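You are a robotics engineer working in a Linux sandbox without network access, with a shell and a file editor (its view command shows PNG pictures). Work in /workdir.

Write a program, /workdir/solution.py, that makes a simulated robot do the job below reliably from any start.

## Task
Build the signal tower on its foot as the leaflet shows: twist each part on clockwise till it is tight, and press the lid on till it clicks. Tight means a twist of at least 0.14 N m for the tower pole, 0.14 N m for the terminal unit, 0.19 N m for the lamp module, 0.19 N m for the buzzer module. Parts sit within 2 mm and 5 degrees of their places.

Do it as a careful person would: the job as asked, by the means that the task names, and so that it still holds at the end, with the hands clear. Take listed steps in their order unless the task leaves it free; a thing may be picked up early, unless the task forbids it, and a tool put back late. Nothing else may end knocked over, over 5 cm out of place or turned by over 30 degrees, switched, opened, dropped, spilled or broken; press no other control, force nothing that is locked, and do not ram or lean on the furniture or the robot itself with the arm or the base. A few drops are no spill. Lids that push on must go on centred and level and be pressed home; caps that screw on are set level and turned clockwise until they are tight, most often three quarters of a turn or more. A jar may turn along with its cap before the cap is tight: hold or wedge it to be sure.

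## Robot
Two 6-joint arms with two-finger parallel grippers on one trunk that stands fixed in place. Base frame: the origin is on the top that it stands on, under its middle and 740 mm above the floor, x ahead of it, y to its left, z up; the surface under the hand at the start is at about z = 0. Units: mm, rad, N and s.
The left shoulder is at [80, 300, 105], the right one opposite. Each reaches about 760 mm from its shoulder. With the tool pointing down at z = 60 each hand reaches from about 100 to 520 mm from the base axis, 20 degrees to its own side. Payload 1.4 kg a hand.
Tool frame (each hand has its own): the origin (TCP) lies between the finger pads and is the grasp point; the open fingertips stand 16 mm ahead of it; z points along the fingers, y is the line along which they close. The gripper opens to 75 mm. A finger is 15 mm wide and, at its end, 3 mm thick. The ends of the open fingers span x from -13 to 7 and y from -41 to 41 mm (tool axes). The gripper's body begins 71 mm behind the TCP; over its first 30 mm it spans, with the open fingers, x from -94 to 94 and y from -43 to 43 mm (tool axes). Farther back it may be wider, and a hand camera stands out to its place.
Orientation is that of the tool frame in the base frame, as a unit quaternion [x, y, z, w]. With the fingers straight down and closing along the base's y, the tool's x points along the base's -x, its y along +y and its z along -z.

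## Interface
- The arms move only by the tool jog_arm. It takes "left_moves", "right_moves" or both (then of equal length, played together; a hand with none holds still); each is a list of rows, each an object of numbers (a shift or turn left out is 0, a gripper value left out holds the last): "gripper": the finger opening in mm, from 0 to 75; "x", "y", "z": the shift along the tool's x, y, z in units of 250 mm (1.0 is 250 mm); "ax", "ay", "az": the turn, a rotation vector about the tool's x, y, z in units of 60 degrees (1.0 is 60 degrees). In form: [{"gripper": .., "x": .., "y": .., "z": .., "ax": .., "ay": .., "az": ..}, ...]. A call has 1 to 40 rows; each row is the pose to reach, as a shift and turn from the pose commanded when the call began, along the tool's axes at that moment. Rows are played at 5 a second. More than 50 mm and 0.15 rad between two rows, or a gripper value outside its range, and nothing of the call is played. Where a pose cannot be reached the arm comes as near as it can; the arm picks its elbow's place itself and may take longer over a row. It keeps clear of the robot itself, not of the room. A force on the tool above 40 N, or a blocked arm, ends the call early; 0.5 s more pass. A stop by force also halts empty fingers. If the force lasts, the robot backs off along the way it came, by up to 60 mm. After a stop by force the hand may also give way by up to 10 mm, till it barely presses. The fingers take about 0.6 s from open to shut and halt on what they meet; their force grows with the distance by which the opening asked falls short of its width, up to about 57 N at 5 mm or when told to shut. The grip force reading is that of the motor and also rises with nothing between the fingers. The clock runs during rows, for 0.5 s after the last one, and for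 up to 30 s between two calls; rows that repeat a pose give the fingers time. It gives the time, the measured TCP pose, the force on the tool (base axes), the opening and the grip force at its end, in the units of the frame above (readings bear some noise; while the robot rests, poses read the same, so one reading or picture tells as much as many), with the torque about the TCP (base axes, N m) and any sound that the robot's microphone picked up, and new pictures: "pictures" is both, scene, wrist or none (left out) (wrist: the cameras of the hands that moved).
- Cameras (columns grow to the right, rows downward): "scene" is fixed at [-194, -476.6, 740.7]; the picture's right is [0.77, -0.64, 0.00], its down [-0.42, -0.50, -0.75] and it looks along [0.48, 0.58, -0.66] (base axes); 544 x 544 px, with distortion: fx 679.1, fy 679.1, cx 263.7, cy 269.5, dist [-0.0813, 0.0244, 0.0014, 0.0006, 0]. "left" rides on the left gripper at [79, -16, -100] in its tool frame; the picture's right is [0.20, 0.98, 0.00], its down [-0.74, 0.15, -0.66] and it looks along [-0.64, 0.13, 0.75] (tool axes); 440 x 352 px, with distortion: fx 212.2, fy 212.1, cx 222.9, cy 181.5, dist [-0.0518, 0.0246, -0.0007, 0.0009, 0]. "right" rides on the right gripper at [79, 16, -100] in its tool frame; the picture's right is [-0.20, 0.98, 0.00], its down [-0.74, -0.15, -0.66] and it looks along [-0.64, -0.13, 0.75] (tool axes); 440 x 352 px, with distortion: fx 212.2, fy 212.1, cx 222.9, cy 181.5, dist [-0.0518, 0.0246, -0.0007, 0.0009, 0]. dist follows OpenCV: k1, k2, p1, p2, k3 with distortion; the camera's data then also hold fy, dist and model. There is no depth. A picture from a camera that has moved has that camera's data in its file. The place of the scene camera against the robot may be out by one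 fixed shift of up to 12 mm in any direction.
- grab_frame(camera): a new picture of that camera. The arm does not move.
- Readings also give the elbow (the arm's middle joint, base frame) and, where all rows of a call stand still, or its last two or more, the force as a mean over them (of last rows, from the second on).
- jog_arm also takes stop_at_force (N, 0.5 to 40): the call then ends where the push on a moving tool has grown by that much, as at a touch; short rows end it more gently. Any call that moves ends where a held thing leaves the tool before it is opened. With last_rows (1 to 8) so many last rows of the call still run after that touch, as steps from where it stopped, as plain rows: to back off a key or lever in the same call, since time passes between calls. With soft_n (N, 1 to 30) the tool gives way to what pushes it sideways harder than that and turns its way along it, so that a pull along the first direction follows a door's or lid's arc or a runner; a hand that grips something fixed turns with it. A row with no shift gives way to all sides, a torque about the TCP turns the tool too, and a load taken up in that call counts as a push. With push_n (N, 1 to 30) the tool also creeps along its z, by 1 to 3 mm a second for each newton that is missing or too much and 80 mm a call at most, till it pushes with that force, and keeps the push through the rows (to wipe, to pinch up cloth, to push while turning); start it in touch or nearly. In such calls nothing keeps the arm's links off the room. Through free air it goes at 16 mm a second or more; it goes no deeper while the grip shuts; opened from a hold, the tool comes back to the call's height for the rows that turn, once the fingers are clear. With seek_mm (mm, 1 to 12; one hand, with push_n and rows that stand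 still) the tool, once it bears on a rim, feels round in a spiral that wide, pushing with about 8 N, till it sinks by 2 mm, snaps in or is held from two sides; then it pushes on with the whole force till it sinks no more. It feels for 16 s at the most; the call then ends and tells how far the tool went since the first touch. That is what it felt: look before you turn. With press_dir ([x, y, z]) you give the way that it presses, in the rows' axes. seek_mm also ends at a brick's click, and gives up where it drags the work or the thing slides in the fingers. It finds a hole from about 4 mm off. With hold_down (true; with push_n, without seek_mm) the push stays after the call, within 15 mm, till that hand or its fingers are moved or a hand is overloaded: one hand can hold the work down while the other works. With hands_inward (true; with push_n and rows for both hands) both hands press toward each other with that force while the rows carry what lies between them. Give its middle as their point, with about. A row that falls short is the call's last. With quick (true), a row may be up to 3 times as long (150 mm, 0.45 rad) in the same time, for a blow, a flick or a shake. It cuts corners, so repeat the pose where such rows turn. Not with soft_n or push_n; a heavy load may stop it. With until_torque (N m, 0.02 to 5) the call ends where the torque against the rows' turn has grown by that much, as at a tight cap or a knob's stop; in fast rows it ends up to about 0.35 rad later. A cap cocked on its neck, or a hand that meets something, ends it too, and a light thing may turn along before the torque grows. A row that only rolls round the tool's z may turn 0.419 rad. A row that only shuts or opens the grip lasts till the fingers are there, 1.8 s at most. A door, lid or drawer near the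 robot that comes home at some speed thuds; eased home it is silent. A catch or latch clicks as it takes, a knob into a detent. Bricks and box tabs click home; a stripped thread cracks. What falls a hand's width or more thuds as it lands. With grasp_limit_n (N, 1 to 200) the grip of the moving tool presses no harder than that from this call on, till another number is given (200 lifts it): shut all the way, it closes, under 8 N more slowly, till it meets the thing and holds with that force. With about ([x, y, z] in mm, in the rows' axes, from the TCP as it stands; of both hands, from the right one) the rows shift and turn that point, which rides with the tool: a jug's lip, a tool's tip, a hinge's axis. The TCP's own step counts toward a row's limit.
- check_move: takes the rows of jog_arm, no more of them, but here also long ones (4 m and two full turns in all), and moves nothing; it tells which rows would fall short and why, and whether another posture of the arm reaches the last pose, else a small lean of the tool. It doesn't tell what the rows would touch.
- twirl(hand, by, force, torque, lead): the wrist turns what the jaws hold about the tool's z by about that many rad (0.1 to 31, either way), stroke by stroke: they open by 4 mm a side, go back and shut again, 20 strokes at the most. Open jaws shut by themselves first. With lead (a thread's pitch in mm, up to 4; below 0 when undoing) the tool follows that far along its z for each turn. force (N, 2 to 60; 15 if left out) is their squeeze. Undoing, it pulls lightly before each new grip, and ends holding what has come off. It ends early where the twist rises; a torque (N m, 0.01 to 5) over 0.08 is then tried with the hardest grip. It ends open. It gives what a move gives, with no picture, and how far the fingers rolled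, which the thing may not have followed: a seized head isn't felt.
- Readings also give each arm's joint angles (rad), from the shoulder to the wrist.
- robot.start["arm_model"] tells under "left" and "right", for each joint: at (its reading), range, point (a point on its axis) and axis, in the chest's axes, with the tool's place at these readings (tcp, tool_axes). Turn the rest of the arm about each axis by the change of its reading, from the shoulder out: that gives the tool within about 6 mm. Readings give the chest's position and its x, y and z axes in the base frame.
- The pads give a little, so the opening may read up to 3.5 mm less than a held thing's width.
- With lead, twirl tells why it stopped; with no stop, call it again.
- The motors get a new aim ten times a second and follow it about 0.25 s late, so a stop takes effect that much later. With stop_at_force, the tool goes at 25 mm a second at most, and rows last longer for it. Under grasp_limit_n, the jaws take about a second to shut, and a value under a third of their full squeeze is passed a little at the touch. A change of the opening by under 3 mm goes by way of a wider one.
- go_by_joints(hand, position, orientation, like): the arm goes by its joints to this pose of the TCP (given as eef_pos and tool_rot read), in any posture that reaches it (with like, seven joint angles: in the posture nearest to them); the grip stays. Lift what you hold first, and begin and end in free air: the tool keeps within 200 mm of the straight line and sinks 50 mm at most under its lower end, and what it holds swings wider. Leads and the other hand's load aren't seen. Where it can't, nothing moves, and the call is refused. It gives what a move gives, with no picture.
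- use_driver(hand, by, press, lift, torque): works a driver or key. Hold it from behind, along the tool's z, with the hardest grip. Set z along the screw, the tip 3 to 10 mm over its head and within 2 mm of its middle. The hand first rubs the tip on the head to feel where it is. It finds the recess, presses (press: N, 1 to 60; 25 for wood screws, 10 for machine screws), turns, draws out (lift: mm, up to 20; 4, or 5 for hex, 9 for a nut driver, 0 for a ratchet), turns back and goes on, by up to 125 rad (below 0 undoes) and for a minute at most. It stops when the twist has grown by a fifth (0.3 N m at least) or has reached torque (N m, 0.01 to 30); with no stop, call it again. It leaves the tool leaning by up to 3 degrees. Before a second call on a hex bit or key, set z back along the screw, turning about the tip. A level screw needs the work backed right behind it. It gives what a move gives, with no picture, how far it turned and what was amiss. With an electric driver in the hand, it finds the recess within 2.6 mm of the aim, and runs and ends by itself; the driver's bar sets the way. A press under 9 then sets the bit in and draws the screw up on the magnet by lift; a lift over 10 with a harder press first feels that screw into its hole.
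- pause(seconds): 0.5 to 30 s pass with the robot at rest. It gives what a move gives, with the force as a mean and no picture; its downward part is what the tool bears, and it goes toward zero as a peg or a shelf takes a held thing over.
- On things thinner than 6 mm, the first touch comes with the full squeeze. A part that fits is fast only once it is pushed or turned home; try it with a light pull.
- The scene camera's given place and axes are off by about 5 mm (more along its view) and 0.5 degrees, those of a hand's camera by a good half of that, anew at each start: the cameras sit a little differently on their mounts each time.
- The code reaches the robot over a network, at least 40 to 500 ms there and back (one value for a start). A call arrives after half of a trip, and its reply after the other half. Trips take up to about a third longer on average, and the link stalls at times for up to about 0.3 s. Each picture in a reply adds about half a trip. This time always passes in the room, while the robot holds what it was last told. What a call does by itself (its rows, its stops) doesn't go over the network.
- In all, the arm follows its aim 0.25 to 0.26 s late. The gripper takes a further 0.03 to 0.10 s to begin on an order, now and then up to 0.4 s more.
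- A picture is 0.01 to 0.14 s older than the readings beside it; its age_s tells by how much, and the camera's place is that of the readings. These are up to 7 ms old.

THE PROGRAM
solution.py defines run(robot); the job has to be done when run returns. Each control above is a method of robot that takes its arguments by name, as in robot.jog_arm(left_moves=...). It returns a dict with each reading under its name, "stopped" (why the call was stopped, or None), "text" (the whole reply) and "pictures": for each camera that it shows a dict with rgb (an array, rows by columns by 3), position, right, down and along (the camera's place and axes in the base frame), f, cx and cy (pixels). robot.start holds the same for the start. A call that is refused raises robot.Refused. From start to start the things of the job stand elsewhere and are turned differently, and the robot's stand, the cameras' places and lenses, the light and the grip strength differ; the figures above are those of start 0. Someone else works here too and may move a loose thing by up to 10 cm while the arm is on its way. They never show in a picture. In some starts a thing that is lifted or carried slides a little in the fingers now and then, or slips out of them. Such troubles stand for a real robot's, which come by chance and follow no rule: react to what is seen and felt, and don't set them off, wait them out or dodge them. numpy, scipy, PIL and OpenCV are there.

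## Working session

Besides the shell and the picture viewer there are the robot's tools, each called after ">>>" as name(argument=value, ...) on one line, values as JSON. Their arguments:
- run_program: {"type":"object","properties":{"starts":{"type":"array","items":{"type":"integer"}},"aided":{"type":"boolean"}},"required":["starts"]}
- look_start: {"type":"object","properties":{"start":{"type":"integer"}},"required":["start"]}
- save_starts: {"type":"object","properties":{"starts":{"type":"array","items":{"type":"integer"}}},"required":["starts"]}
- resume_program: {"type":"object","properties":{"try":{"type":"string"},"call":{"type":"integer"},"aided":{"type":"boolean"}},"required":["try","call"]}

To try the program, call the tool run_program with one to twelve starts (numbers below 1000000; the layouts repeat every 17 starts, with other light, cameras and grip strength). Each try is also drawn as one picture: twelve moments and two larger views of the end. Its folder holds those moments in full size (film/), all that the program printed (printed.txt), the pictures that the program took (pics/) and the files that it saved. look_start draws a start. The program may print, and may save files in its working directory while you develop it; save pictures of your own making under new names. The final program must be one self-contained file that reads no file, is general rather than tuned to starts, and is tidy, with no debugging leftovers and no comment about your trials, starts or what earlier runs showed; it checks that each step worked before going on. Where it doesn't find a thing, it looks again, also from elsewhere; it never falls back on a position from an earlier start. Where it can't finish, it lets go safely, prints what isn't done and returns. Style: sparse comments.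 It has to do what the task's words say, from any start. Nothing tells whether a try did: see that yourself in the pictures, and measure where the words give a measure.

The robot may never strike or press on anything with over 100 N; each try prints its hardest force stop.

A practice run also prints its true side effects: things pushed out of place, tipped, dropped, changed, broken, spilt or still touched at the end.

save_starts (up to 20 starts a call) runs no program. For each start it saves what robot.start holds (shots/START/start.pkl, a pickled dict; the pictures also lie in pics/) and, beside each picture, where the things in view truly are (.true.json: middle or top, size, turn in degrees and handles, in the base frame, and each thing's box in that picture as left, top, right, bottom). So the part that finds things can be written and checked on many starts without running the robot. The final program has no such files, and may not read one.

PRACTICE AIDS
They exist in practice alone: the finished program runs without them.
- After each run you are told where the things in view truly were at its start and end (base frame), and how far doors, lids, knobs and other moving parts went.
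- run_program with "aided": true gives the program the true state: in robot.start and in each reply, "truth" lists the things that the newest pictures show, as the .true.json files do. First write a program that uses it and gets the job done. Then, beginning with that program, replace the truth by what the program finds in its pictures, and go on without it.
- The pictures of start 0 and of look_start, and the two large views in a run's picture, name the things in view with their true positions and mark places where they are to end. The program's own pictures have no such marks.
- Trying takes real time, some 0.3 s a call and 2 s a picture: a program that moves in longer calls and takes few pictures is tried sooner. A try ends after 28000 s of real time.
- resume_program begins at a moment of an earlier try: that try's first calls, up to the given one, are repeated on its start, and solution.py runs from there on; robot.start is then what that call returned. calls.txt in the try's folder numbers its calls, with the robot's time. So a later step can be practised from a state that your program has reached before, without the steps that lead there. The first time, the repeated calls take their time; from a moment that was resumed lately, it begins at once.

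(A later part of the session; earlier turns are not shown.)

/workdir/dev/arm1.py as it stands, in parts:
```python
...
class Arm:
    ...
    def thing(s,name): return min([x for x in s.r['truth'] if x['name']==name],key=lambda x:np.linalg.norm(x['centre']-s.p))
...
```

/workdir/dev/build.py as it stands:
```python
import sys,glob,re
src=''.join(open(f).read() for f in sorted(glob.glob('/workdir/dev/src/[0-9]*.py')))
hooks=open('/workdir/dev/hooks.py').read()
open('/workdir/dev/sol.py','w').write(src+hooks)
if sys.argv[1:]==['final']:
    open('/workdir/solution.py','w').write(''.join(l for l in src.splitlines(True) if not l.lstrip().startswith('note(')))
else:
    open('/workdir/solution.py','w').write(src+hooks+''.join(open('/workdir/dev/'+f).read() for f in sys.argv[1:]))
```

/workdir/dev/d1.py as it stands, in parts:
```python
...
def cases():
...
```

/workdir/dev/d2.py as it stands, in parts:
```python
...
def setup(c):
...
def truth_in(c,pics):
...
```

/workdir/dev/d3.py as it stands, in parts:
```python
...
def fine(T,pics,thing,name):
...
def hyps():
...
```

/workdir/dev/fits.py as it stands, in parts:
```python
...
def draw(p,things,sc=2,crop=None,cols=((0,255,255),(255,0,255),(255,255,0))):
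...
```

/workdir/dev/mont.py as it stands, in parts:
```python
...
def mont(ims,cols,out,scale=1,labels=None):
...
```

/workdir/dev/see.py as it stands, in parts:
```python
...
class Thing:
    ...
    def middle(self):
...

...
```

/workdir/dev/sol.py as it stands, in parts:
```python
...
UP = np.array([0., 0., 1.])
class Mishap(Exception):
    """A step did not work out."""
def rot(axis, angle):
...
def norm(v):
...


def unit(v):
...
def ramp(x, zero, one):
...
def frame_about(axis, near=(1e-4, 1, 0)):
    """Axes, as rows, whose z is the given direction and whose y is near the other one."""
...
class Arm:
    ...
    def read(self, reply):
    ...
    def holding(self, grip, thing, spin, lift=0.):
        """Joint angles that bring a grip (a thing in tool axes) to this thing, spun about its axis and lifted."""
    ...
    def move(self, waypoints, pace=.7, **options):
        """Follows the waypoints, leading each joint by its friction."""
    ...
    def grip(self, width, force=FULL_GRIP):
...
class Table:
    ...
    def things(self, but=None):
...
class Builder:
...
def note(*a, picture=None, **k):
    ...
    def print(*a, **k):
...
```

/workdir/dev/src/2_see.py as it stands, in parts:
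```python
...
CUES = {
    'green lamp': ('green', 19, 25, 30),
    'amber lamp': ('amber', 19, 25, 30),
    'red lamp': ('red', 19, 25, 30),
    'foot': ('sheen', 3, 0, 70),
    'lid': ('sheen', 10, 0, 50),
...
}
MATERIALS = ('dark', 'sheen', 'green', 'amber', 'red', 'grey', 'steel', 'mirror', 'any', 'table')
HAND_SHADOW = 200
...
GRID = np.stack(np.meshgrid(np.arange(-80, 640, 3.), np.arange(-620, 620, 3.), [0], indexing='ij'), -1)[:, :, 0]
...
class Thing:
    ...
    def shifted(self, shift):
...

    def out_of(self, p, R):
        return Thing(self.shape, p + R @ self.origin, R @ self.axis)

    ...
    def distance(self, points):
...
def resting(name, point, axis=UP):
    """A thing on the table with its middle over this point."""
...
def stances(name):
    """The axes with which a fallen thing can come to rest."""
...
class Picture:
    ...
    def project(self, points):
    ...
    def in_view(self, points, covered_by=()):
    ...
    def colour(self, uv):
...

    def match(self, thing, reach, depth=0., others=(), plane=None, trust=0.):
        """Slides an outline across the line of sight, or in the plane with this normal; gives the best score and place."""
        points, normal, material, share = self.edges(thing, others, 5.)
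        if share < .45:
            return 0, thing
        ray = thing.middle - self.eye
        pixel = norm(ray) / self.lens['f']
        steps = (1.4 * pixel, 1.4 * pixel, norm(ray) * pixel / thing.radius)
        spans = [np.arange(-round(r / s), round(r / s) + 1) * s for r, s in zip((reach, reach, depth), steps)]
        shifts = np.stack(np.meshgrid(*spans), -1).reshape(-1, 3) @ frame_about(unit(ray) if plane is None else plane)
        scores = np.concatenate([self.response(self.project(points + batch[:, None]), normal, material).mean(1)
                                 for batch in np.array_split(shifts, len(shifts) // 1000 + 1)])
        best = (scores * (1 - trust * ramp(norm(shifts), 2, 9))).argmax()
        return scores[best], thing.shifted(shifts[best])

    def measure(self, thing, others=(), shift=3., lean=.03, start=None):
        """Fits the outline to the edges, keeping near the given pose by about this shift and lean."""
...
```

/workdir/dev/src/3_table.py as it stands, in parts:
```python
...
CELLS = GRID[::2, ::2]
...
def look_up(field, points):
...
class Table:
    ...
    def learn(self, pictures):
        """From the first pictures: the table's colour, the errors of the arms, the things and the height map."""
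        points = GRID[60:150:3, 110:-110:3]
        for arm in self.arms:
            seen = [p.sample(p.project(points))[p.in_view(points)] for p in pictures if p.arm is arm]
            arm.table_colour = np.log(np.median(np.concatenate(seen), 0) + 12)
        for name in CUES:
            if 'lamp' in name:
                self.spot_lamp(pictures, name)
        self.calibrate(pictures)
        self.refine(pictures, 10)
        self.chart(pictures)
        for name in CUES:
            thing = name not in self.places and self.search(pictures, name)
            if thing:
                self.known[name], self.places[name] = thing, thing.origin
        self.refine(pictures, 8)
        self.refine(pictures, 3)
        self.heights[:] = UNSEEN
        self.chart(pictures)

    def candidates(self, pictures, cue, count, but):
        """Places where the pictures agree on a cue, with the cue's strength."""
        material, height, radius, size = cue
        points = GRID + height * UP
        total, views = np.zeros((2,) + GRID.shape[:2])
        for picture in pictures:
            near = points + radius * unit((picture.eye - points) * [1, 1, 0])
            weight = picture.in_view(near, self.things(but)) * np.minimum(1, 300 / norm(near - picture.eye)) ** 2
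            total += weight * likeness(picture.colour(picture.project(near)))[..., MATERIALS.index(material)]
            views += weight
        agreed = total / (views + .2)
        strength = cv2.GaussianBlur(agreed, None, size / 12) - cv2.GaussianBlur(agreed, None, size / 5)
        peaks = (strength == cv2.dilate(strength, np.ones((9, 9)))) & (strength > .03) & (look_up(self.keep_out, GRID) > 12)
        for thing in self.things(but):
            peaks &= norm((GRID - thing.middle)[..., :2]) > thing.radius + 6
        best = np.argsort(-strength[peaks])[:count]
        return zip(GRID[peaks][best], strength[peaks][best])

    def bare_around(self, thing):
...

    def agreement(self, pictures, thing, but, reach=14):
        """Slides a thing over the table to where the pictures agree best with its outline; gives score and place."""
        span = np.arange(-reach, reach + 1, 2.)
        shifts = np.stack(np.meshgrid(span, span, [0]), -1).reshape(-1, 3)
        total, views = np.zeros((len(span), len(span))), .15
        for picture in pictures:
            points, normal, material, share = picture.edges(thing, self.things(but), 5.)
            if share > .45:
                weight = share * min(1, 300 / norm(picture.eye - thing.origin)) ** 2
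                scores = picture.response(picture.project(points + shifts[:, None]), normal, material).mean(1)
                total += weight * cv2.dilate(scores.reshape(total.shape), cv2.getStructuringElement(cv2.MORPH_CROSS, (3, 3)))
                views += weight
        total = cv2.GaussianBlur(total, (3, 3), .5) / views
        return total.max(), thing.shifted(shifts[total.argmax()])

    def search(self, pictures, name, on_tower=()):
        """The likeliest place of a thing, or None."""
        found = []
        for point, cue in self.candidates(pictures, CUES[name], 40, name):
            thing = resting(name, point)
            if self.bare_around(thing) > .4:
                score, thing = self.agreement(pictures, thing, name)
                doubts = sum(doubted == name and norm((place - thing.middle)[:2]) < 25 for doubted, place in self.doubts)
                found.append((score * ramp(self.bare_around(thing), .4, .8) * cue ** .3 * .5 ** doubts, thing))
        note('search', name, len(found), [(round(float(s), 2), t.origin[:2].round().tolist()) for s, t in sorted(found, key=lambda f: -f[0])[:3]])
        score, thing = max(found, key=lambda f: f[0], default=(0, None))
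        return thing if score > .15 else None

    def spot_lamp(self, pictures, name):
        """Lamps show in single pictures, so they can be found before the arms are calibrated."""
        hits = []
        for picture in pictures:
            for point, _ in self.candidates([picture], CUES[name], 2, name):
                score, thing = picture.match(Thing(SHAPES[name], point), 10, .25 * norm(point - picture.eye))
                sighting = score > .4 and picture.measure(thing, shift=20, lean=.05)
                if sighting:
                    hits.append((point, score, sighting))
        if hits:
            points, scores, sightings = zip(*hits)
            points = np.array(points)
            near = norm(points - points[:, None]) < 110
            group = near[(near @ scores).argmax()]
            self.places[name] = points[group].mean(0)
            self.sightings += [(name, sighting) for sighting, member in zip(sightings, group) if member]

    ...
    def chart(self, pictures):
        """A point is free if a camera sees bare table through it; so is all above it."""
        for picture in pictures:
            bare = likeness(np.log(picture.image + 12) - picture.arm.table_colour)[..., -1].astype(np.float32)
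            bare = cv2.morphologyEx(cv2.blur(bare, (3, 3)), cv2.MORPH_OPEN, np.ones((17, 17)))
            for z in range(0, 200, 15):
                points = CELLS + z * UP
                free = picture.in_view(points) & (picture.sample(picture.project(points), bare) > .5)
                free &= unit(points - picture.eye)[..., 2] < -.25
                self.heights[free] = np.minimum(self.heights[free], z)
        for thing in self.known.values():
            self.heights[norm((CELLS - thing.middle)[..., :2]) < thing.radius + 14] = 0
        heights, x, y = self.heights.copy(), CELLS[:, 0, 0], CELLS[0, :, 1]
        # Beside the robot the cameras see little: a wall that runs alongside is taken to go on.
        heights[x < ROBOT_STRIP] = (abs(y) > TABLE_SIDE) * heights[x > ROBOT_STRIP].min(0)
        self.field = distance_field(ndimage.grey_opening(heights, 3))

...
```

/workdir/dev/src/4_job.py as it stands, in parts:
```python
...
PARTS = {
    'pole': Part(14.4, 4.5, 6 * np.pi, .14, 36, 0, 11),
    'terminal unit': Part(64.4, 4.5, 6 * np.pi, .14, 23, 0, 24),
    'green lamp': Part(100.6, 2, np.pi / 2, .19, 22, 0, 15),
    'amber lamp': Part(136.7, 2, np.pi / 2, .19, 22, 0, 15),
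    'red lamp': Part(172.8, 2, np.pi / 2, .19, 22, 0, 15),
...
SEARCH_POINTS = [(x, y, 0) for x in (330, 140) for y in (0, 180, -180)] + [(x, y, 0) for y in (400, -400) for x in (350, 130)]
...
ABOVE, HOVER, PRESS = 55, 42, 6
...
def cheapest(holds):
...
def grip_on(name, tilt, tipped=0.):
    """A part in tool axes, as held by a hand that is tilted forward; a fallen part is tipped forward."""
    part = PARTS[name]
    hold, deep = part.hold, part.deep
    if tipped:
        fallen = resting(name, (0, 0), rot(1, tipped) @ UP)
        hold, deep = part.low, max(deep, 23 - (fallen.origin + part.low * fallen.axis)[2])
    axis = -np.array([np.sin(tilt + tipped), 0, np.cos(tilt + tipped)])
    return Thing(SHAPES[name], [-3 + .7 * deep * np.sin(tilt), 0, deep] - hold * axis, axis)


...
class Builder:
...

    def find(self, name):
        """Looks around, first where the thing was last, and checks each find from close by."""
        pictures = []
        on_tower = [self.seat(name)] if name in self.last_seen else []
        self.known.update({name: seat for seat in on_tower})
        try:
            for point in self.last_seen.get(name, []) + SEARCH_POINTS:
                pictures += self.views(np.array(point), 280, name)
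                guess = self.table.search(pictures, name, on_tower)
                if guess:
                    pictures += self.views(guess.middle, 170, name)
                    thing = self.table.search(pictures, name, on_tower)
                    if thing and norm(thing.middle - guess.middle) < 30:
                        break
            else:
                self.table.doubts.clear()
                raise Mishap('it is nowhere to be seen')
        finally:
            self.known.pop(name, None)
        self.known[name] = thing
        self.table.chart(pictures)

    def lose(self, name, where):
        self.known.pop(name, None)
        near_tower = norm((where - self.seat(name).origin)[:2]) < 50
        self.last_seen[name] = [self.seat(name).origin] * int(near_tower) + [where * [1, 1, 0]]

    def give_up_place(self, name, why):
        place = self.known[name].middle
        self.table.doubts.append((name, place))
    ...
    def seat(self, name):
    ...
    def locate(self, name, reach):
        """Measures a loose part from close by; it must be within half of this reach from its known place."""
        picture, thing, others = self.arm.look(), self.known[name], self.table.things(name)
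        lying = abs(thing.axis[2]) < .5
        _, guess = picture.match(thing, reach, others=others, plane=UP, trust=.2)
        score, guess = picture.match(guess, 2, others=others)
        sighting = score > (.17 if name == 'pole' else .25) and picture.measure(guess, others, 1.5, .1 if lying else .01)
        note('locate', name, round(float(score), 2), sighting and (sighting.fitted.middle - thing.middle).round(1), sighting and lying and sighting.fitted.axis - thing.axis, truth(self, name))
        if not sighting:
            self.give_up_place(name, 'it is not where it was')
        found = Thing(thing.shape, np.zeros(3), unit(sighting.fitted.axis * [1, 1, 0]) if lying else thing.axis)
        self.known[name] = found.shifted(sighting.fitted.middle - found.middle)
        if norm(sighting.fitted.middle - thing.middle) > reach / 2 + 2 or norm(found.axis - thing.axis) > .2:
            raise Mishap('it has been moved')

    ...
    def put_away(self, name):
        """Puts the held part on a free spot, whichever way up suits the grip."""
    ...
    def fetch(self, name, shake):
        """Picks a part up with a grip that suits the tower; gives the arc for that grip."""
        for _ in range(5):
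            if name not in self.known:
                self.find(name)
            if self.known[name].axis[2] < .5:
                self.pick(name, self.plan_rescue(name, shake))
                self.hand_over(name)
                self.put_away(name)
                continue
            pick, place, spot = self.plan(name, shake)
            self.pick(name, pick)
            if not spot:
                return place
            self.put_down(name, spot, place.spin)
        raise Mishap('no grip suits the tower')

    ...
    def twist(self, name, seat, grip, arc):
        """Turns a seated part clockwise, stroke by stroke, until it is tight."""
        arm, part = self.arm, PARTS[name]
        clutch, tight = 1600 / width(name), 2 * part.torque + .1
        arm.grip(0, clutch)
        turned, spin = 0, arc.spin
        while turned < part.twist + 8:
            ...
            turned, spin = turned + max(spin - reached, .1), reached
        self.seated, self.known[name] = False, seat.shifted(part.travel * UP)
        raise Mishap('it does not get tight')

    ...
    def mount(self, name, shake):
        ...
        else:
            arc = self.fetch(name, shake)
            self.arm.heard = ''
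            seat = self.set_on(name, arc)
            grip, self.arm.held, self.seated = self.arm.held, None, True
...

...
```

View /workdir/dev/v.png

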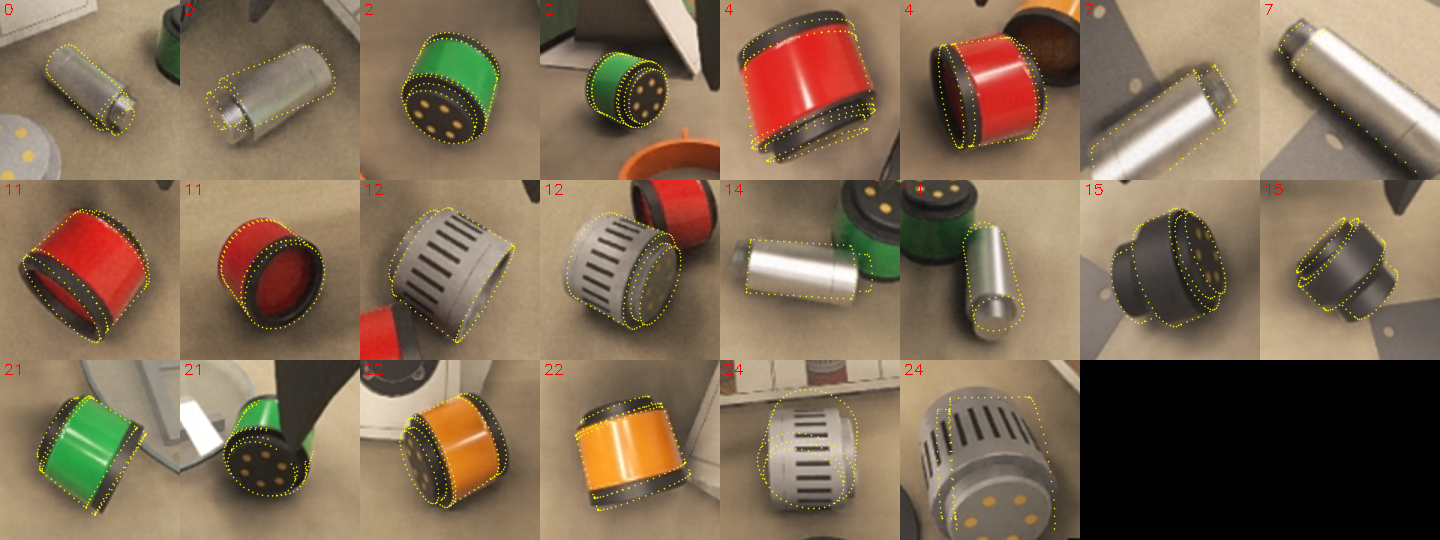

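```bash
cd /workdir/dev && cat > d4.py <<'E'
from d3 import *
A=np.arange(48)*np.pi/24
def face(p,t,radii):
    z=t.height*((p.eye-t.middle)@t.axis>0)
    out=rot(2,A)[:,0]@frame_about(t.axis)
    return p.colour(p.project(t.origin+z*t.axis+np.multiply.outer(radii,out)))
def fit(T,p,thing,name):
    others=T.things(name); score,g=p.match(thing,7,others=others)
    if not score: return
    lean=.15 if abs(thing.axis[2])<.9 else .01
    s=p.measure(g,others,3,lean); s=s and p.measure(s.fitted,others,2,lean/2)
    return s and s.fitted
if __name__=='__main__':
  H=hyps()
  for i,c in enumerate(cases()):
    if i not in H or c['name']=='pole': continue
    T,pics=setup(c); name=c['name']
    R=[(fine(T,pics,resting(name,m,a),name),resting(name,m,a),k) for k,(s,m,a) in enumerate(H[i])]
    R.sort(key=lambda r:-r[0]); b=R[0][1]
    fl=[r[1] for r in R if r[1].axis@b.axis<-.6][:1]
    for t in [b]+fl:
        row=[]
        for p in pics:
            f=fit(T,p,t,name)
            if not f: continue
            cos=unit(p.eye-f.middle)@f.axis
            if name=='lid':
                C=face(p,f,np.array([16,18,20,21.5,23])).mean(-1); row.append(f"{cos:.1f} {np.median(C-C[-1],1)[:-1]}")
            else:
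                C=face(p,f,np.array([9,11,13,15])); amp=abs((C[...,0]-C[...,2])@np.exp(6j*A))/24; row.append(f"{cos:4.1f} {amp}")
        print(i,name[:5],c['tilt'],' | '.join(row))
E
python3 d4.py
```

```text
1 termi 180.0 -0.6 [0. 0. 0. 0.] | -0.4 [0.01 0.   0.01 0.  ] | -0.7 [0. 0. 0. 0.] | -0.9 [0. 0. 0. 0.]
1 termi 180.0  0.6 [0.01 0.01 0.02 0.02] |  0.4 [0. 0. 0. 0.] |  0.7 [0.01 0.   0.01 0.01] |  0.9 [0. 0. 0. 0.]
2 green 90.0  0.9 [0.06 0.1  0.04 0.08] |  0.8 [0.14 0.11 0.16 0.18] |  0.6 [0.11 0.16 0.19 0.11] |  0.7 [0.1  0.09 0.13 0.15]
2 green 90.0 -0.8 [0.03 0.07 0.04 0.03] | -0.8 [0.05 0.11 0.12 0.08] | -0.6 [0.02 0.06 0.02 0.03] | -0.7 [0.02 0.05 0.08 0.03]
4 red l 90.0 -0.4 [0.01 0.01 0.01 0.02] |  0.4 [0.03 0.09 0.07 0.03] |  0.2 [0.   0.01 0.   0.  ] | -0.4 [0.01 0.01 0.02 0.04]
4 red l 90.0  0.4 [0.01 0.01 0.01 0.01] | -0.3 [0.02 0.04 0.05 0.02] | -0.2 [0.   0.   0.01 0.01] |  0.4 [0.01 0.   0.01 0.  ]
5 buzze 0.0 -0.6 [0.06 0.07 0.04 0.03] | -0.9 [0.06 0.03 0.04 0.07] | -0.9 [0.05 0.04 0.05 0.07]
5 buzze 0.0  0.6 [0.08 0.16 0.14 0.05] |  0.9 [0.11 0.32 0.25 0.04] |  0.9 [0.08 0.25 0.2  0.04]
6 lid 0.0 -0.9 [0.07 0.06 0.04 0.04] | -0.8 [0.18 0.15 0.1  0.06] | -0.8 [0.21 0.13 0.08 0.05] | -0.8 [0.06 0.05 0.04 0.03]
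6 lid 0.0 0.9 [-0.01  0.    0.02  0.02] | 0.8 [0.01 0.07 0.04 0.03] | 0.8 [0.05 0.02 0.01 0.02] | 0.8 [-0.07 -0.02 -0.01 -0.  ]
8 termi 180.0 -0.7 [0.   0.   0.   0.01] | -0.4 [0.01 0.   0.   0.  ] | -0.6 [0.   0.   0.01 0.  ] | -0.6 [0.02 0.01 0.   0.  ]
8 termi 180.0  0.7 [0.   0.02 0.02 0.01] |  0.4 [0.01 0.   0.   0.01] |  0.6 [0.01 0.01 0.01 0.  ] |  0.6 [0.   0.01 0.01 0.01]
9 green 180.0 -0.8 [0.01 0.   0.01 0.  ] | -0.6 [0.01 0.01 0.01 0.  ] | -0.8 [0.01 0.   0.   0.  ] | -0.6 [0.01 0.01 0.01 0.01]
9 green 180.0  0.8 [0.01 0.   0.01 0.  ] |  0.6 [0.01 0.01 0.01 0.01] |  0.8 [0.01 0.   0.   0.  ] |  0.6 [0.02 0.02 0.   0.01]
11 red l 90.0 -0.3 [0.01 0.01 0.   0.04] |  0.5 [0.06 0.07 0.09 0.09] | -0.4 [0.01 0.03 0.04 0.06] | -0.7 [0.01 0.02 0.02 0.03]
11 red l 90.0  0.3 [0.   0.01 0.01 0.04] | -0.5 [0.05 0.11 0.09 0.04] |  0.4 [0.01 0.01 0.01 0.03] |  0.8 [0.02 0.01 0.02 0.03]
12 buzze 90.0  0.7 [0.09 0.17 0.17 0.07] | -0.2 [0. 0. 0. 0.] |  0.4 [0.02 0.06 0.04 0.01]
12 buzze 90.0 -0.7 [0.04 0.06 0.04 0.02] |  0.2 [0.   0.01 0.   0.01] | -0.4 [0.01 0.03 0.04 0.02]
13 lid 180.0 0.6 [-0.44 -0.51 -0.32 -0.14] | 0.6 [-0.39 -0.45 -0.31 -0.15] | 0.8 [-0.28 -0.31 -0.32 -0.17] | 0.9 [-0.19 -0.29 -0.17 -0.13]
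13 lid 180.0 -0.6 [-0.25 -0.35 -0.19 -0.05] | -0.6 [-0.23 -0.32 -0.21 -0.06] | -0.8 [-0.25 -0.33 -0.23 -0.05] | -0.9 [-0.17 -0.23 -0.24 -0.06]
15 termi 68.0  0.4 [0.06 0.09 0.09 0.05] |  0.4 [0.05 0.09 0.09 0.04] |  0.4 [0.05 0.1  0.11 0.05] |  0.2 [0.   0.01 0.01 0.01]
16 green 180.0 -0.9 [0.   0.   0.01 0.01] | -0.7 [0.   0.   0.01 0.01] | -0.8 [0.   0.01 0.   0.  ] | -0.8 [0.   0.   0.01 0.  ]
16 green 180.0  0.9 [0.   0.   0.01 0.01] |  0.7 [0.   0.   0.01 0.01] |  0.8 [0.   0.01 0.   0.01] |  0.8 [0.   0.   0.01 0.  ]
18 lid 0.0 -0.8 [-0.    0.01  0.03  0.03] | -0.8 [0.09 0.06 0.06 0.04] | -0.8 [0.09 0.08 0.07 0.04]
18 lid 0.0 0.8 [-0.2  -0.15 -0.08 -0.06] | 0.8 [-0.08  0.01  0.    0.  ] | 0.8 [-0.15 -0.08 -0.04 -0.01]
20 termi 180.0 -0.9 [0.01 0.   0.   0.  ] | -0.6 [0.02 0.   0.01 0.  ] | -0.9 [0.01 0.   0.   0.  ] | -0.9 [0.01 0.   0.   0.  ]
20 termi 180.0  0.9 [0.01 0.   0.   0.  ] |  0.6 [0.   0.01 0.03 0.03] |  0.9 [0.01 0.   0.   0.  ] |  1.0 [0.01 0.01 0.   0.  ]
21 green 90.0  0.4 [0.01 0.02 0.03 0.04] | -0.1 [0.   0.   0.   0.01] |  0.8 [0.14 0.19 0.2  0.12]
21 green 90.0 -0.3 [0.01 0.01 0.01 0.  ] |  0.1 [0.   0.   0.   0.01] | -0.8 [0.04 0.06 0.05 0.01]
22 amber 90.0  0.4 [0.04 0.1  0.07 0.03] |  0.3 [0.04 0.08 0.07 0.03] | -0.0 [0. 0. 0. 0.]
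22 amber 90.0 -0.3 [0.01 0.02 0.02 0.02] |  0.0 [0.   0.   0.01 0.  ]
23 red l 0.0  0.9 [0.16 0.28 0.22 0.08] |  0.8 [0.21 0.28 0.27 0.15] |  0.9 [0.25 0.31 0.29 0.17] |  0.7 [0.18 0.29 0.26 0.11]
23 red l 0.0 -0.9 [0.1  0.18 0.16 0.08] | -0.8 [0.02 0.05 0.06 0.06] | -0.9 [0.07 0.15 0.17 0.12] | -0.7 [0.01 0.02 0.03 0.  ]
24 buzze 90.0  0.1 [0.   0.   0.01 0.  ] |  0.7 [0.01 0.01 0.   0.01] |  0.1 [0. 0. 0. 0.]
25 lid 0.0 0.8 [-0.2  -0.14 -0.08 -0.02] | 0.9 [0.17 0.11 0.06 0.04] | 1.0 [0.24 0.16 0.11 0.06] | 0.6 [-0.28 -0.26 -0.23 -0.11]
25 lid 0.0 -0.8 [0.05 0.05 0.04 0.03] | -0.9 [0.24 0.2  0.13 0.07] | -1.0 [0.22 0.16 0.12 0.07] | -0.6 [-0.1  -0.08 -0.04 -0.03]
```

```bash
cd /workdir && python3 - <<'E'
p='dev/src/2_see.py'; s=open(p).read()
s=s.replace('''    def match(self, thing, reach''','''    def marks(self, name, thing):
        """From -1 to 1: whether the end that should show six gold contacts, or the lid's hollow, does."""
        angles = np.arange(48) * np.pi / 24
        ring = rot(2, angles)[:, 0] @ frame_about(thing.axis)
        facing = unit(self.eye - thing.middle) @ thing.axis
        if name == 'lid':
            end, facing = thing.origin, -facing
            hollow, rim = (self.colour(self.project(end + r * ring)).mean(-1) for r in (19, 22.7))
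            shown = ramp(np.median(rim - hollow), .08, .18)
        else:
            end = thing.origin + thing.height * thing.axis
            red, _, blue = self.colour(self.project(end + 12 * ring)).T
            shown = ramp(abs((red - blue) @ np.exp(6j * angles)) / max(facing, .3), 1.4, 3.2)
        return (2 * shown - 1) * ramp(facing, .25, .5) * (name not in ('foot', 'pole')) * self.in_view(end + 15 * ring).all()

    def match(self, thing, reach''')
s=s.replace('''MATERIALS = (''','''FALLEN_CUE = ('any', 15, 0, 40)
MATERIALS = (''')
open(p,'w').write(s)

p='dev/src/3_table.py'; s=open(p).read()
a=s.index('    def search(self'); b=s.index('    def spot_lamp')
s=s[:a]+'''    def search(self, pictures, name, fallen=False):
        """The likely poses of a thing, the best first."""
        guesses = [(point, cue, [UP]) for point, cue in self.candidates(pictures, CUES[name], name)][:40]
        if fallen:
            guesses += [(point, cue, stances(name)) for point, cue in self.candidates(pictures, FALLEN_CUE, name)
                        if self.bare_around(resting(name, point)) > .4][:4]
        found = []
        for point, cue, axes in guesses:
            for axis in axes * int(self.bare_around(resting(name, point)) > .4):
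                score, thing = self.agreement(pictures, resting(name, point, axis), name, 18 if fallen else 14)
                doubts = sum(doubted == name and norm((place - thing.middle)[:2]) < 25 for doubted, place in self.doubts)
                if min(other.distance(thing.middle) for other in self.things(name)) > 5:
                    found.append((score * ramp(self.bare_around(thing), .3, .7) * cue ** .3 * .5 ** doubts, thing))
        found.sort(key=lambda find: -find[0])
        note('search', name, len(found), [(round(float(s), 2), t.origin[:2].round().tolist()) for s, t in found[:3]])
        return [thing for score, thing in found if score > .15]

    def identify(self, pictures, name, poses):
        """Fits each pose to the pictures; gives the one that fits best, or None."""
        others, found = self.things(name), []
        for pose in poses:
            total, views, axes = 0, .15, 1e-3 * pose.axis
            for picture in pictures:
                score, guess = picture.match(pose, 7, others=others)
                for shift in (3, 2):
                    sighting = score and guess and picture.measure(guess, others, shift, .01 + .04 * shift * norm(pose.axis[:2]))
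                    guess = sighting and sighting.fitted
                if guess:
                    weight = min(1, 200 / norm(picture.eye - pose.middle)) ** 3
                    total += weight * (picture.score(guess, others) + .1 * picture.marks(name, guess))
                    views, axes = views + weight, axes + weight * guess.axis
            found.append((total / views, pose.headed(axes)))
        note('identify', name, [(round(float(s), 2), t.middle.round().tolist(), t.axis.round(1).tolist()) for s, t in sorted(found, key=lambda f: -f[0])[:3]])
        score, thing = max(found, key=lambda find: find[0], default=(0, None))
        return thing if score > (.22 if name == 'pole' else .36) else None

'''+s[b:]
s=s.replace('''            thing = name not in self.places and self.search(pictures, name)
            if thing:
                self.known[name], self.places[name] = thing, thing.origin
''','''            if name not in self.places:
                for thing in self.search(pictures, name)[:1]:
                    self.known[name], self.places[name] = thing, thing.origin
''')
s=s.replace('def candidates(self, pictures, cue, count, but):','def candidates(self, pictures, cue, but):')
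s=s.replace('''        best = np.argsort(-strength[peaks])[:count]
        return zip(GRID[peaks][best], strength[peaks][best])''','''        return sorted(zip(GRID[peaks], strength[peaks]), key=lambda peak: -peak[1])''')
s=s.replace("self.candidates([picture], CUES[name], 2, name):","self.candidates([picture], CUES[name], name)[:2]:")
s=s.replace("guesses = [(point, cue, [UP]) for point, cue in self.candidates(pictures, CUES[name], name)][:40]","guesses = [(point, cue, [UP]) for point, cue in self.candidates(pictures, CUES[name], name)[:40]]")
s=s.replace('def agreement(self, pictures, thing, but, reach=14):','def agreement(self, pictures, thing, but, reach):')
s=s.replace('''            self.heights[norm((CELLS - thing.middle)[..., :2]) < thing.radius + 14] = 0
''','''            if look_up(self.heights, thing.middle):
                self.heights[norm((CELLS - thing.middle)[..., :2]) < thing.radius + 14] = 0
''')
open(p,'w').write(s)

p='dev/src/2_see.py'; s=open(p).read()
s=s.replace('''    def out_of(self, p, R):''','''    def headed(self, direction):
        """Turned on the table, so that its axis heads this way."""
        axis = np.r_[unit(direction[:2]) * norm(self.axis[:2]), self.axis[2]]
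        return Thing(self.shape, self.middle - axis * self.height / 2, axis)

    def out_of(self, p, R):''')
open(p,'w').write(s)

p='dev/src/4_job.py'; s=open(p).read()
a=s.index('    def find(self'); b=s.index('    def lose(')
s=s[:a]+'''    def find(self, name):
        """Looks around, first where the thing was last, and checks each find from close by."""
        pictures, lost = [], name in self.last_seen
        on_tower = [self.seat(name).shifted(PARTS[name].travel / 2 * UP)] if lost else []
        self.known.update({name: seat for seat in on_tower})
        try:
            for point in self.last_seen.get(name, []) + SEARCH_POINTS:
                pictures += self.views(np.array(point), 280, name)
                poses = self.table.search(pictures, name, lost)[:1]
                if poses:
                    near = poses[0].middle
                    pictures += self.views(near, 170, name)
                    poses = [pose for pose in self.table.search(pictures, name, lost) if norm(pose.middle - near) < 40][:14]
                thing = self.table.identify(pictures, name, poses + on_tower)
                if thing:
                    break
                self.table.doubts += [(name, pose.middle) for pose in poses[:1]]
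            else:
                self.table.doubts.clear()
                raise Mishap('it is nowhere to be seen')
        finally:
            self.known.pop(name, None)
        self.table.chart(pictures)
        self.seated = bool(on_tower) and norm(thing.middle - on_tower[0].middle) < 1
        if not self.seated:
            self.known[name] = thing
            self.table.chart([])

'''+s[b:]
s=s.replace('''        lying = abs(thing.axis[2]) < .5
        _, guess = picture.match(thing, reach, others=others, plane=UP, trust=.2)''','''        _, guess = picture.match(thing, reach, others=others, plane=UP, trust=.2)''')
s=s.replace("picture.measure(guess, others, 1.5, .1 if lying else .01)","picture.measure(guess, others, 1.5, .01 + .1 * norm(thing.axis[:2]))")
s=s.replace("sighting and lying and sighting.fitted.axis - thing.axis, truth","sighting and (sighting.fitted.axis - thing.axis).round(2), sighting and round(picture.marks(name, sighting.fitted), 1), truth")
s=s.replace('''        found = Thing(thing.shape, np.zeros(3), unit(sighting.fitted.axis * [1, 1, 0]) if lying else thing.axis)
        self.known[name] = found.shifted(sighting.fitted.middle - found.middle)
        if norm(sighting.fitted.middle - thing.middle) > reach / 2 + 2 or norm(found.axis - thing.axis) > .2:''','''        found = self.known[name] = thing.headed(sighting.fitted.axis).shifted(sighting.fitted.middle - thing.middle)
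        if norm(found.middle - thing.middle) > reach / 2 + 2 or norm(found.axis - thing.axis) > .2:''')
s=s.replace('''        self.seated, self.known[name] = False, seat.shifted(part.travel * UP)
''','''        self.seated, arm.held = False, grip
        arm.move([arm.holding(grip, seat, spin, HOVER)], .3)
''')
open(p,'w').write(s)
E
grep -n "self.seated" dev/src/4_job.py
```

```text
62:        self.seated = False
130:        self.seated = bool(on_tower) and norm(thing.middle - on_tower[0].middle) < 1
131:        if not self.seated:
426:            self.seated = False
456:        self.seated, arm.held = False, grip
482:        if self.seated:
490:            grip, self.arm.held, self.seated = self.arm.held, None, True
500:        self.seated = False
```

```bash
cd /workdir && python3 - <<'E'
p='dev/src/4_job.py'; s=open(p).read()
s=s.replace('''        self.table.chart(pictures)
        self.seated = bool(on_tower) and norm(thing.middle - on_tower[0].middle) < 1
        if not self.seated:
            self.known[name] = thing
            self.table.chart([])
''','''        self.seated = lost and norm(thing.middle - on_tower[0].middle) < 1
        if not self.seated:
            self.known[name] = thing
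        self.table.chart(pictures)
''')
s=s.replace('''        """Picks a part up with a grip that suits the tower; gives the arc for that grip."""
        for _ in range(5):
            if name not in self.known:
                self.find(name)
''','''        """Picks a part up with a grip that suits the tower; gives the arc for that grip, or None if it sits there already."""
        for _ in range(5):
            if name not in self.known and not self.seated:
                self.find(name)
            if self.seated:
                return None
''')
s=s.replace('''                self.put_away(name)
                continue
''','''                self.put_away(name)
                self.lose(name, self.known[name].middle)
                continue
''')
s=s.replace('''        part = PARTS[name]
        if self.seated:
            arc = cheapest(''','''        part, arc = PARTS[name], self.fetch(name, shake)
        if self.seated:
            arc = cheapest(''')
s=s.replace('''            arc = self.fetch(name, shake)
            self.arm.heard = \'\'
''','''            self.arm.heard = \'\'
''')
open(p,'w').write(s)
E
python3 dev/build.py; cd dev; cat > d5.py <<'E'
from d2 import *
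sol.note=lambda *a,**k: a[0]=='identify' and print('   ',*a[2:])
ims=[];lab=[]
for i,c in enumerate(cases()):
    T,pics=setup(c); name=c['name']; tc=truth_in(c,pics); t0=time.time()
    first=T.search(pics[:2],name,True)[:1]
    print(i,name,c['tilt'],tc.round(),'first',first and (first[0].middle-tc).round())
    poses=[p for p in T.search(pics,name,True) if norm(p.middle-(first[0].middle if first else tc))<40][:14]
    b=T.identify(pics,name,poses); t1=time.time()-t0
    for p in pics[2:] if b and b.axis[2]**2<.9 else []:
        u=np.clip(p.project(b.middle).round().astype(int),50,[390,300])
        ims.append(cv2.resize(draw(p,[b],3,(u[1]-50,u[1]+50,u[0]-50,u[0]+50)),(150,150),interpolation=3)); lab.append(f"{i} {t1:.0f}s")
mont(ims,8,'/workdir/dev/v.png',1,lab)
E
rm -f v.png; python3 d5.py | cut -c1-190
```

```text
0 pole 90.0 [402. -23.  13.] first [ 7. 10. -1.]
    [(0.44, [402.0, -15.0, 12.0], [-1.0, -0.1, 0.0]), (0.42, [410.0, -13.0, 12.0], [0.9, 0.3, 0.0]), (0.42, [408.0, -15.0, 12.0], [1.0, 0.0, 0.0])]
1 terminal unit 180.0 [298.   7.  21.] first [-2.  5. -0.]
    [(0.56, [296.0, 12.0, 21.0], [0.0, -0.0, -1.0]), (0.39, [290.0, 10.0, 25.0], [0.9, 0.3, 0.0]), (0.38, [288.0, 12.0, 25.0], [0.9, -0.4, 0.0])]
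2 green lamp 90.0 [ 523. -387.   25.] first [ 89. -60.  -5.]
    []
3 amber lamp 90.0 [ 133. -263.   25.] first [296. -46.  -0.]
    [(0.14, [429.0, -309.0, 25.0], [1.0, -0.1, 0.0])]
4 red lamp 90.0 [ 148. -200.   25.] first [-1.  3. -0.]
    [(0.59, [145.0, -199.0, 25.0], [-0.6, -0.8, 0.0]), (0.55, [147.0, -197.0, 25.0], [0.6, 0.8, 0.0]), (0.49, [147.0, -199.0, 25.0], [-0.5, -0.9, 0.0])]
5 buzzer 0.0 [ 204. -267.   21.] first [ 0.  2. -0.]
    [(0.67, [203.0, -264.0, 20.0], [-0.0, 0.0, 1.0]), (0.67, [204.0, -266.0, 20.0], [-0.0, 0.0, 1.0]), (0.58, [202.0, -264.0, 21.0], [0.0, -0.0, -1.0])]
6 lid 0.0 [ 237. -132.    8.] first [-2.  2. -1.]
    [(0.82, [235.0, -129.0, 7.0], [-0.0, -0.0, 1.0]), (0.82, [236.0, -130.0, 7.0], [-0.0, -0.0, 1.0]), (0.74, [235.0, -129.0, 7.0], [-0.0, 0.0, -1.0])]
7 pole 90.0 [ 17. 204.  13.] first [ 2. -2. -1.]
    [(0.49, [18.0, 211.0, 12.0], [0.1, 1.0, 0.0]), (0.49, [18.0, 203.0, 12.0], [-0.0, -1.0, 0.0]), (0.32, [22.0, 201.0, 12.0], [-0.4, -0.9, 0.0])]
8 terminal unit 180.0 [424.  80.  21.] first [ 3. -4. -0.]
    [(0.58, [427.0, 77.0, 21.0], [0.0, 0.0, -1.0]), (0.47, [421.0, 79.0, 25.0], [0.9, 0.3, 0.4]), (0.47, [419.0, 79.0, 25.0], [1.0, 0.3, 0.0])]
9 green lamp 180.0 [162.  12.  21.] first [ 2. -3. -1.]
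    [(0.6, [163.0, 8.0, 20.0], [0.0, 0.0, -1.0]), (0.42, [163.0, 10.0, 20.0], [0.0, -0.0, 1.0]), (0.42, [163.0, 11.0, 20.0], [0.0, 0.0, 1.0])]
10 amber lamp 90.0 [ -86. -155.   25.] first [-10.  -1.  -0.]
    [(0.41, [-94.0, -160.0, 25.0], [-1.0, -0.3, 0.0]), (0.38, [-94.0, -156.0, 25.0], [0.9, 0.4, 0.0]), (0.33, [-90.0, -156.0, 25.0], [1.0, 0.1, 0.0])]
11 red lamp 90.0 [ 220. -142.   25.] first [ 3. -6. -0.]
    [(0.59, [221.0, -147.0, 25.0], [0.9, 0.5, 0.0]), (0.5, [221.0, -145.0, 25.0], [0.8, 0.6, 0.0]), (0.5, [219.0, -147.0, 25.0], [-0.9, -0.5, 0.0])]
12 buzzer 90.0 [ 200. -194.   25.] first [-15.  -1.  -4.]
    [(0.55, [201.0, -199.0, 25.0], [0.9, -0.4, 0.0]), (0.41, [195.0, -197.0, 25.0], [-0.9, 0.4, 0.0]), (0.38, [205.0, -197.0, 25.0], [-0.9, -0.4, 0.0])]
13 lid 180.0 [343.  18.   8.] first [ 3. -5. -1.]
    [(0.8, [346.0, 13.0, 7.0], [0.0, 0.0, -1.0]), (0.72, [348.0, 14.0, 7.0], [-0.0, 0.0, 1.0]), (0.72, [350.0, 13.0, 7.0], [-0.0, 0.0, 1.0])]
14 pole 90.0 [185.   3.  13.] first [ -1. -13.  -1.]
    [(0.53, [184.0, -10.0, 12.0], [0.3, -1.0, 0.0]), (0.47, [182.0, -2.0, 12.0], [-0.3, 1.0, 0.0]), (0.35, [178.0, -6.0, 12.0], [-0.0, 1.0, 0.0])]
15 terminal unit 68.0 [ 109. -188.   24.] first [-4. -3. -3.]
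    [(0.66, [105.0, -193.0, 25.0], [0.7, 0.6, 0.4]), (0.56, [103.0, -193.0, 25.0], [0.8, 0.4, 0.4]), (0.43, [103.0, -191.0, 25.0], [0.9, 0.4, 0.0])]
16 green lamp 180.0 [242. -48.  21.] first [-2. -7. -1.]
    [(0.56, [239.0, -55.0, 20.0], [0.0, 0.0, -1.0]), (0.38, [241.0, -55.0, 20.0], [0.0, -0.0, 1.0]), (0.38, [241.0, -55.0, 20.0], [0.0, -0.0, 1.0])]
17 red lamp 0.0 [112. 132.  21.] first [108.  90.  -1.]
    [(0.48, [219.0, 222.0, 20.0], [0.0, -0.0, -1.0]), (0.35, [219.0, 224.0, 25.0], [0.9, 0.4, 0.0]), (0.34, [221.0, 222.0, 25.0], [0.9, -0.4, 0.0])]
18 lid 0.0 [ 440. -212.    8.] first [-4. -8. -1.]
    [(0.79, [434.0, -221.0, 7.0], [0.0, 0.0, 1.0]), (0.79, [435.0, -221.0, 7.0], [0.0, 0.0, 1.0]), (0.7, [433.0, -219.0, 7.0], [-0.0, -0.0, -1.0])]
19 pole 90.0 [ 102. -215.   13.] first [334.  -4.  16.]
    [(0.39, [442.0, -219.0, 29.0], [-0.0, -0.0, 1.0]), (0.37, [444.0, -203.0, 12.0], [0.1, 1.0, 0.0]), (0.37, [446.0, -205.0, 12.0], [0.3, 1.0, 0.0])]
20 terminal unit 180.0 [170.  72.  21.] first [-1.  0. -0.]
    [(0.57, [170.0, 73.0, 21.0], [0.0, -0.0, -1.0]), (0.42, [169.0, 72.0, 21.0], [0.0, -0.0, 1.0]), (0.39, [170.0, 71.0, 21.0], [-0.0, -0.0, 1.0])]
21 green lamp 90.0 [ 229. -418.   25.] first [-1.  2. -0.]
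    [(0.58, [229.0, -420.0, 25.0], [0.6, 0.8, 0.0]), (0.56, [229.0, -422.0, 25.0], [-0.6, -0.8, 0.0]), (0.53, [231.0, -418.0, 25.0], [0.6, 0.8, 0.0])]
22 amber lamp 90.0 [ 394. -235.   25.] first [ 2.  2. -0.]
    [(0.64, [395.0, -236.0, 25.0], [-0.6, 0.8, 0.0]), (0.59, [395.0, -238.0, 25.0], [0.6, -0.8, 0.0]), (0.48, [397.0, -236.0, 25.0], [-0.5, 0.9, 0.0])]
23 red lamp 0.0 [ 177. -121.   21.] first [-1.  0. -1.]
    [(0.66, [178.0, -122.0, 20.0], [-0.0, -0.0, 1.0]), (0.66, [178.0, -121.0, 20.0], [-0.0, -0.0, 1.0]), (0.49, [178.0, -122.0, 20.0], [-0.0, -0.0, -1.0])]
24 buzzer 90.0 [366.  11.  25.] first [ 7. 18. -4.]
    [(0.46, [370.0, 12.0, 25.0], [-0.9, 0.4, 0.0]), (0.45, [368.0, 7.0, 25.0], [-0.9, 0.3, 0.0]), (0.42, [368.0, 14.0, 25.0], [-0.0, -1.0, 0.0])]
25 lid 0.0 [246. 228.   8.] first [ 0. -1. -1.]
    [(0.78, [246.0, 229.0, 7.0], [-0.0, -0.0, 1.0]), (0.78, [246.0, 228.0, 7.0], [-0.0, -0.0, 1.0]), (0.68, [246.0, 227.0, 7.0], [0.0, 0.0, -1.0])]
```

View /workdir/dev/v.png

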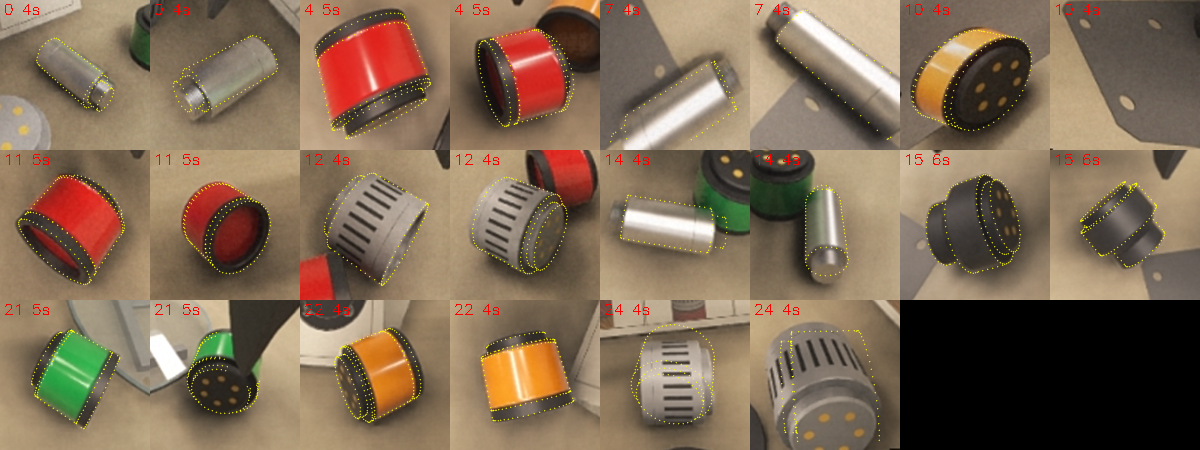

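```bash
cd /workdir/dev; cat > d6.py <<'E'
from d2 import *
C=cases(); ims=[]
for i,t in ((19,resting('pole',np.array([442,-219]))),(24,resting('buzzer',np.array([368,14]),np.array([0,-1.,0])))):
    T,pics=setup(C[i])
    for p in pics: ims.append(draw(p,[t],1))
mont(ims,4,'/workdir/dev/v.png',1,list(range(8)))
E
rm -f v.png; python3 d6.py
```

```text
(no output)
```

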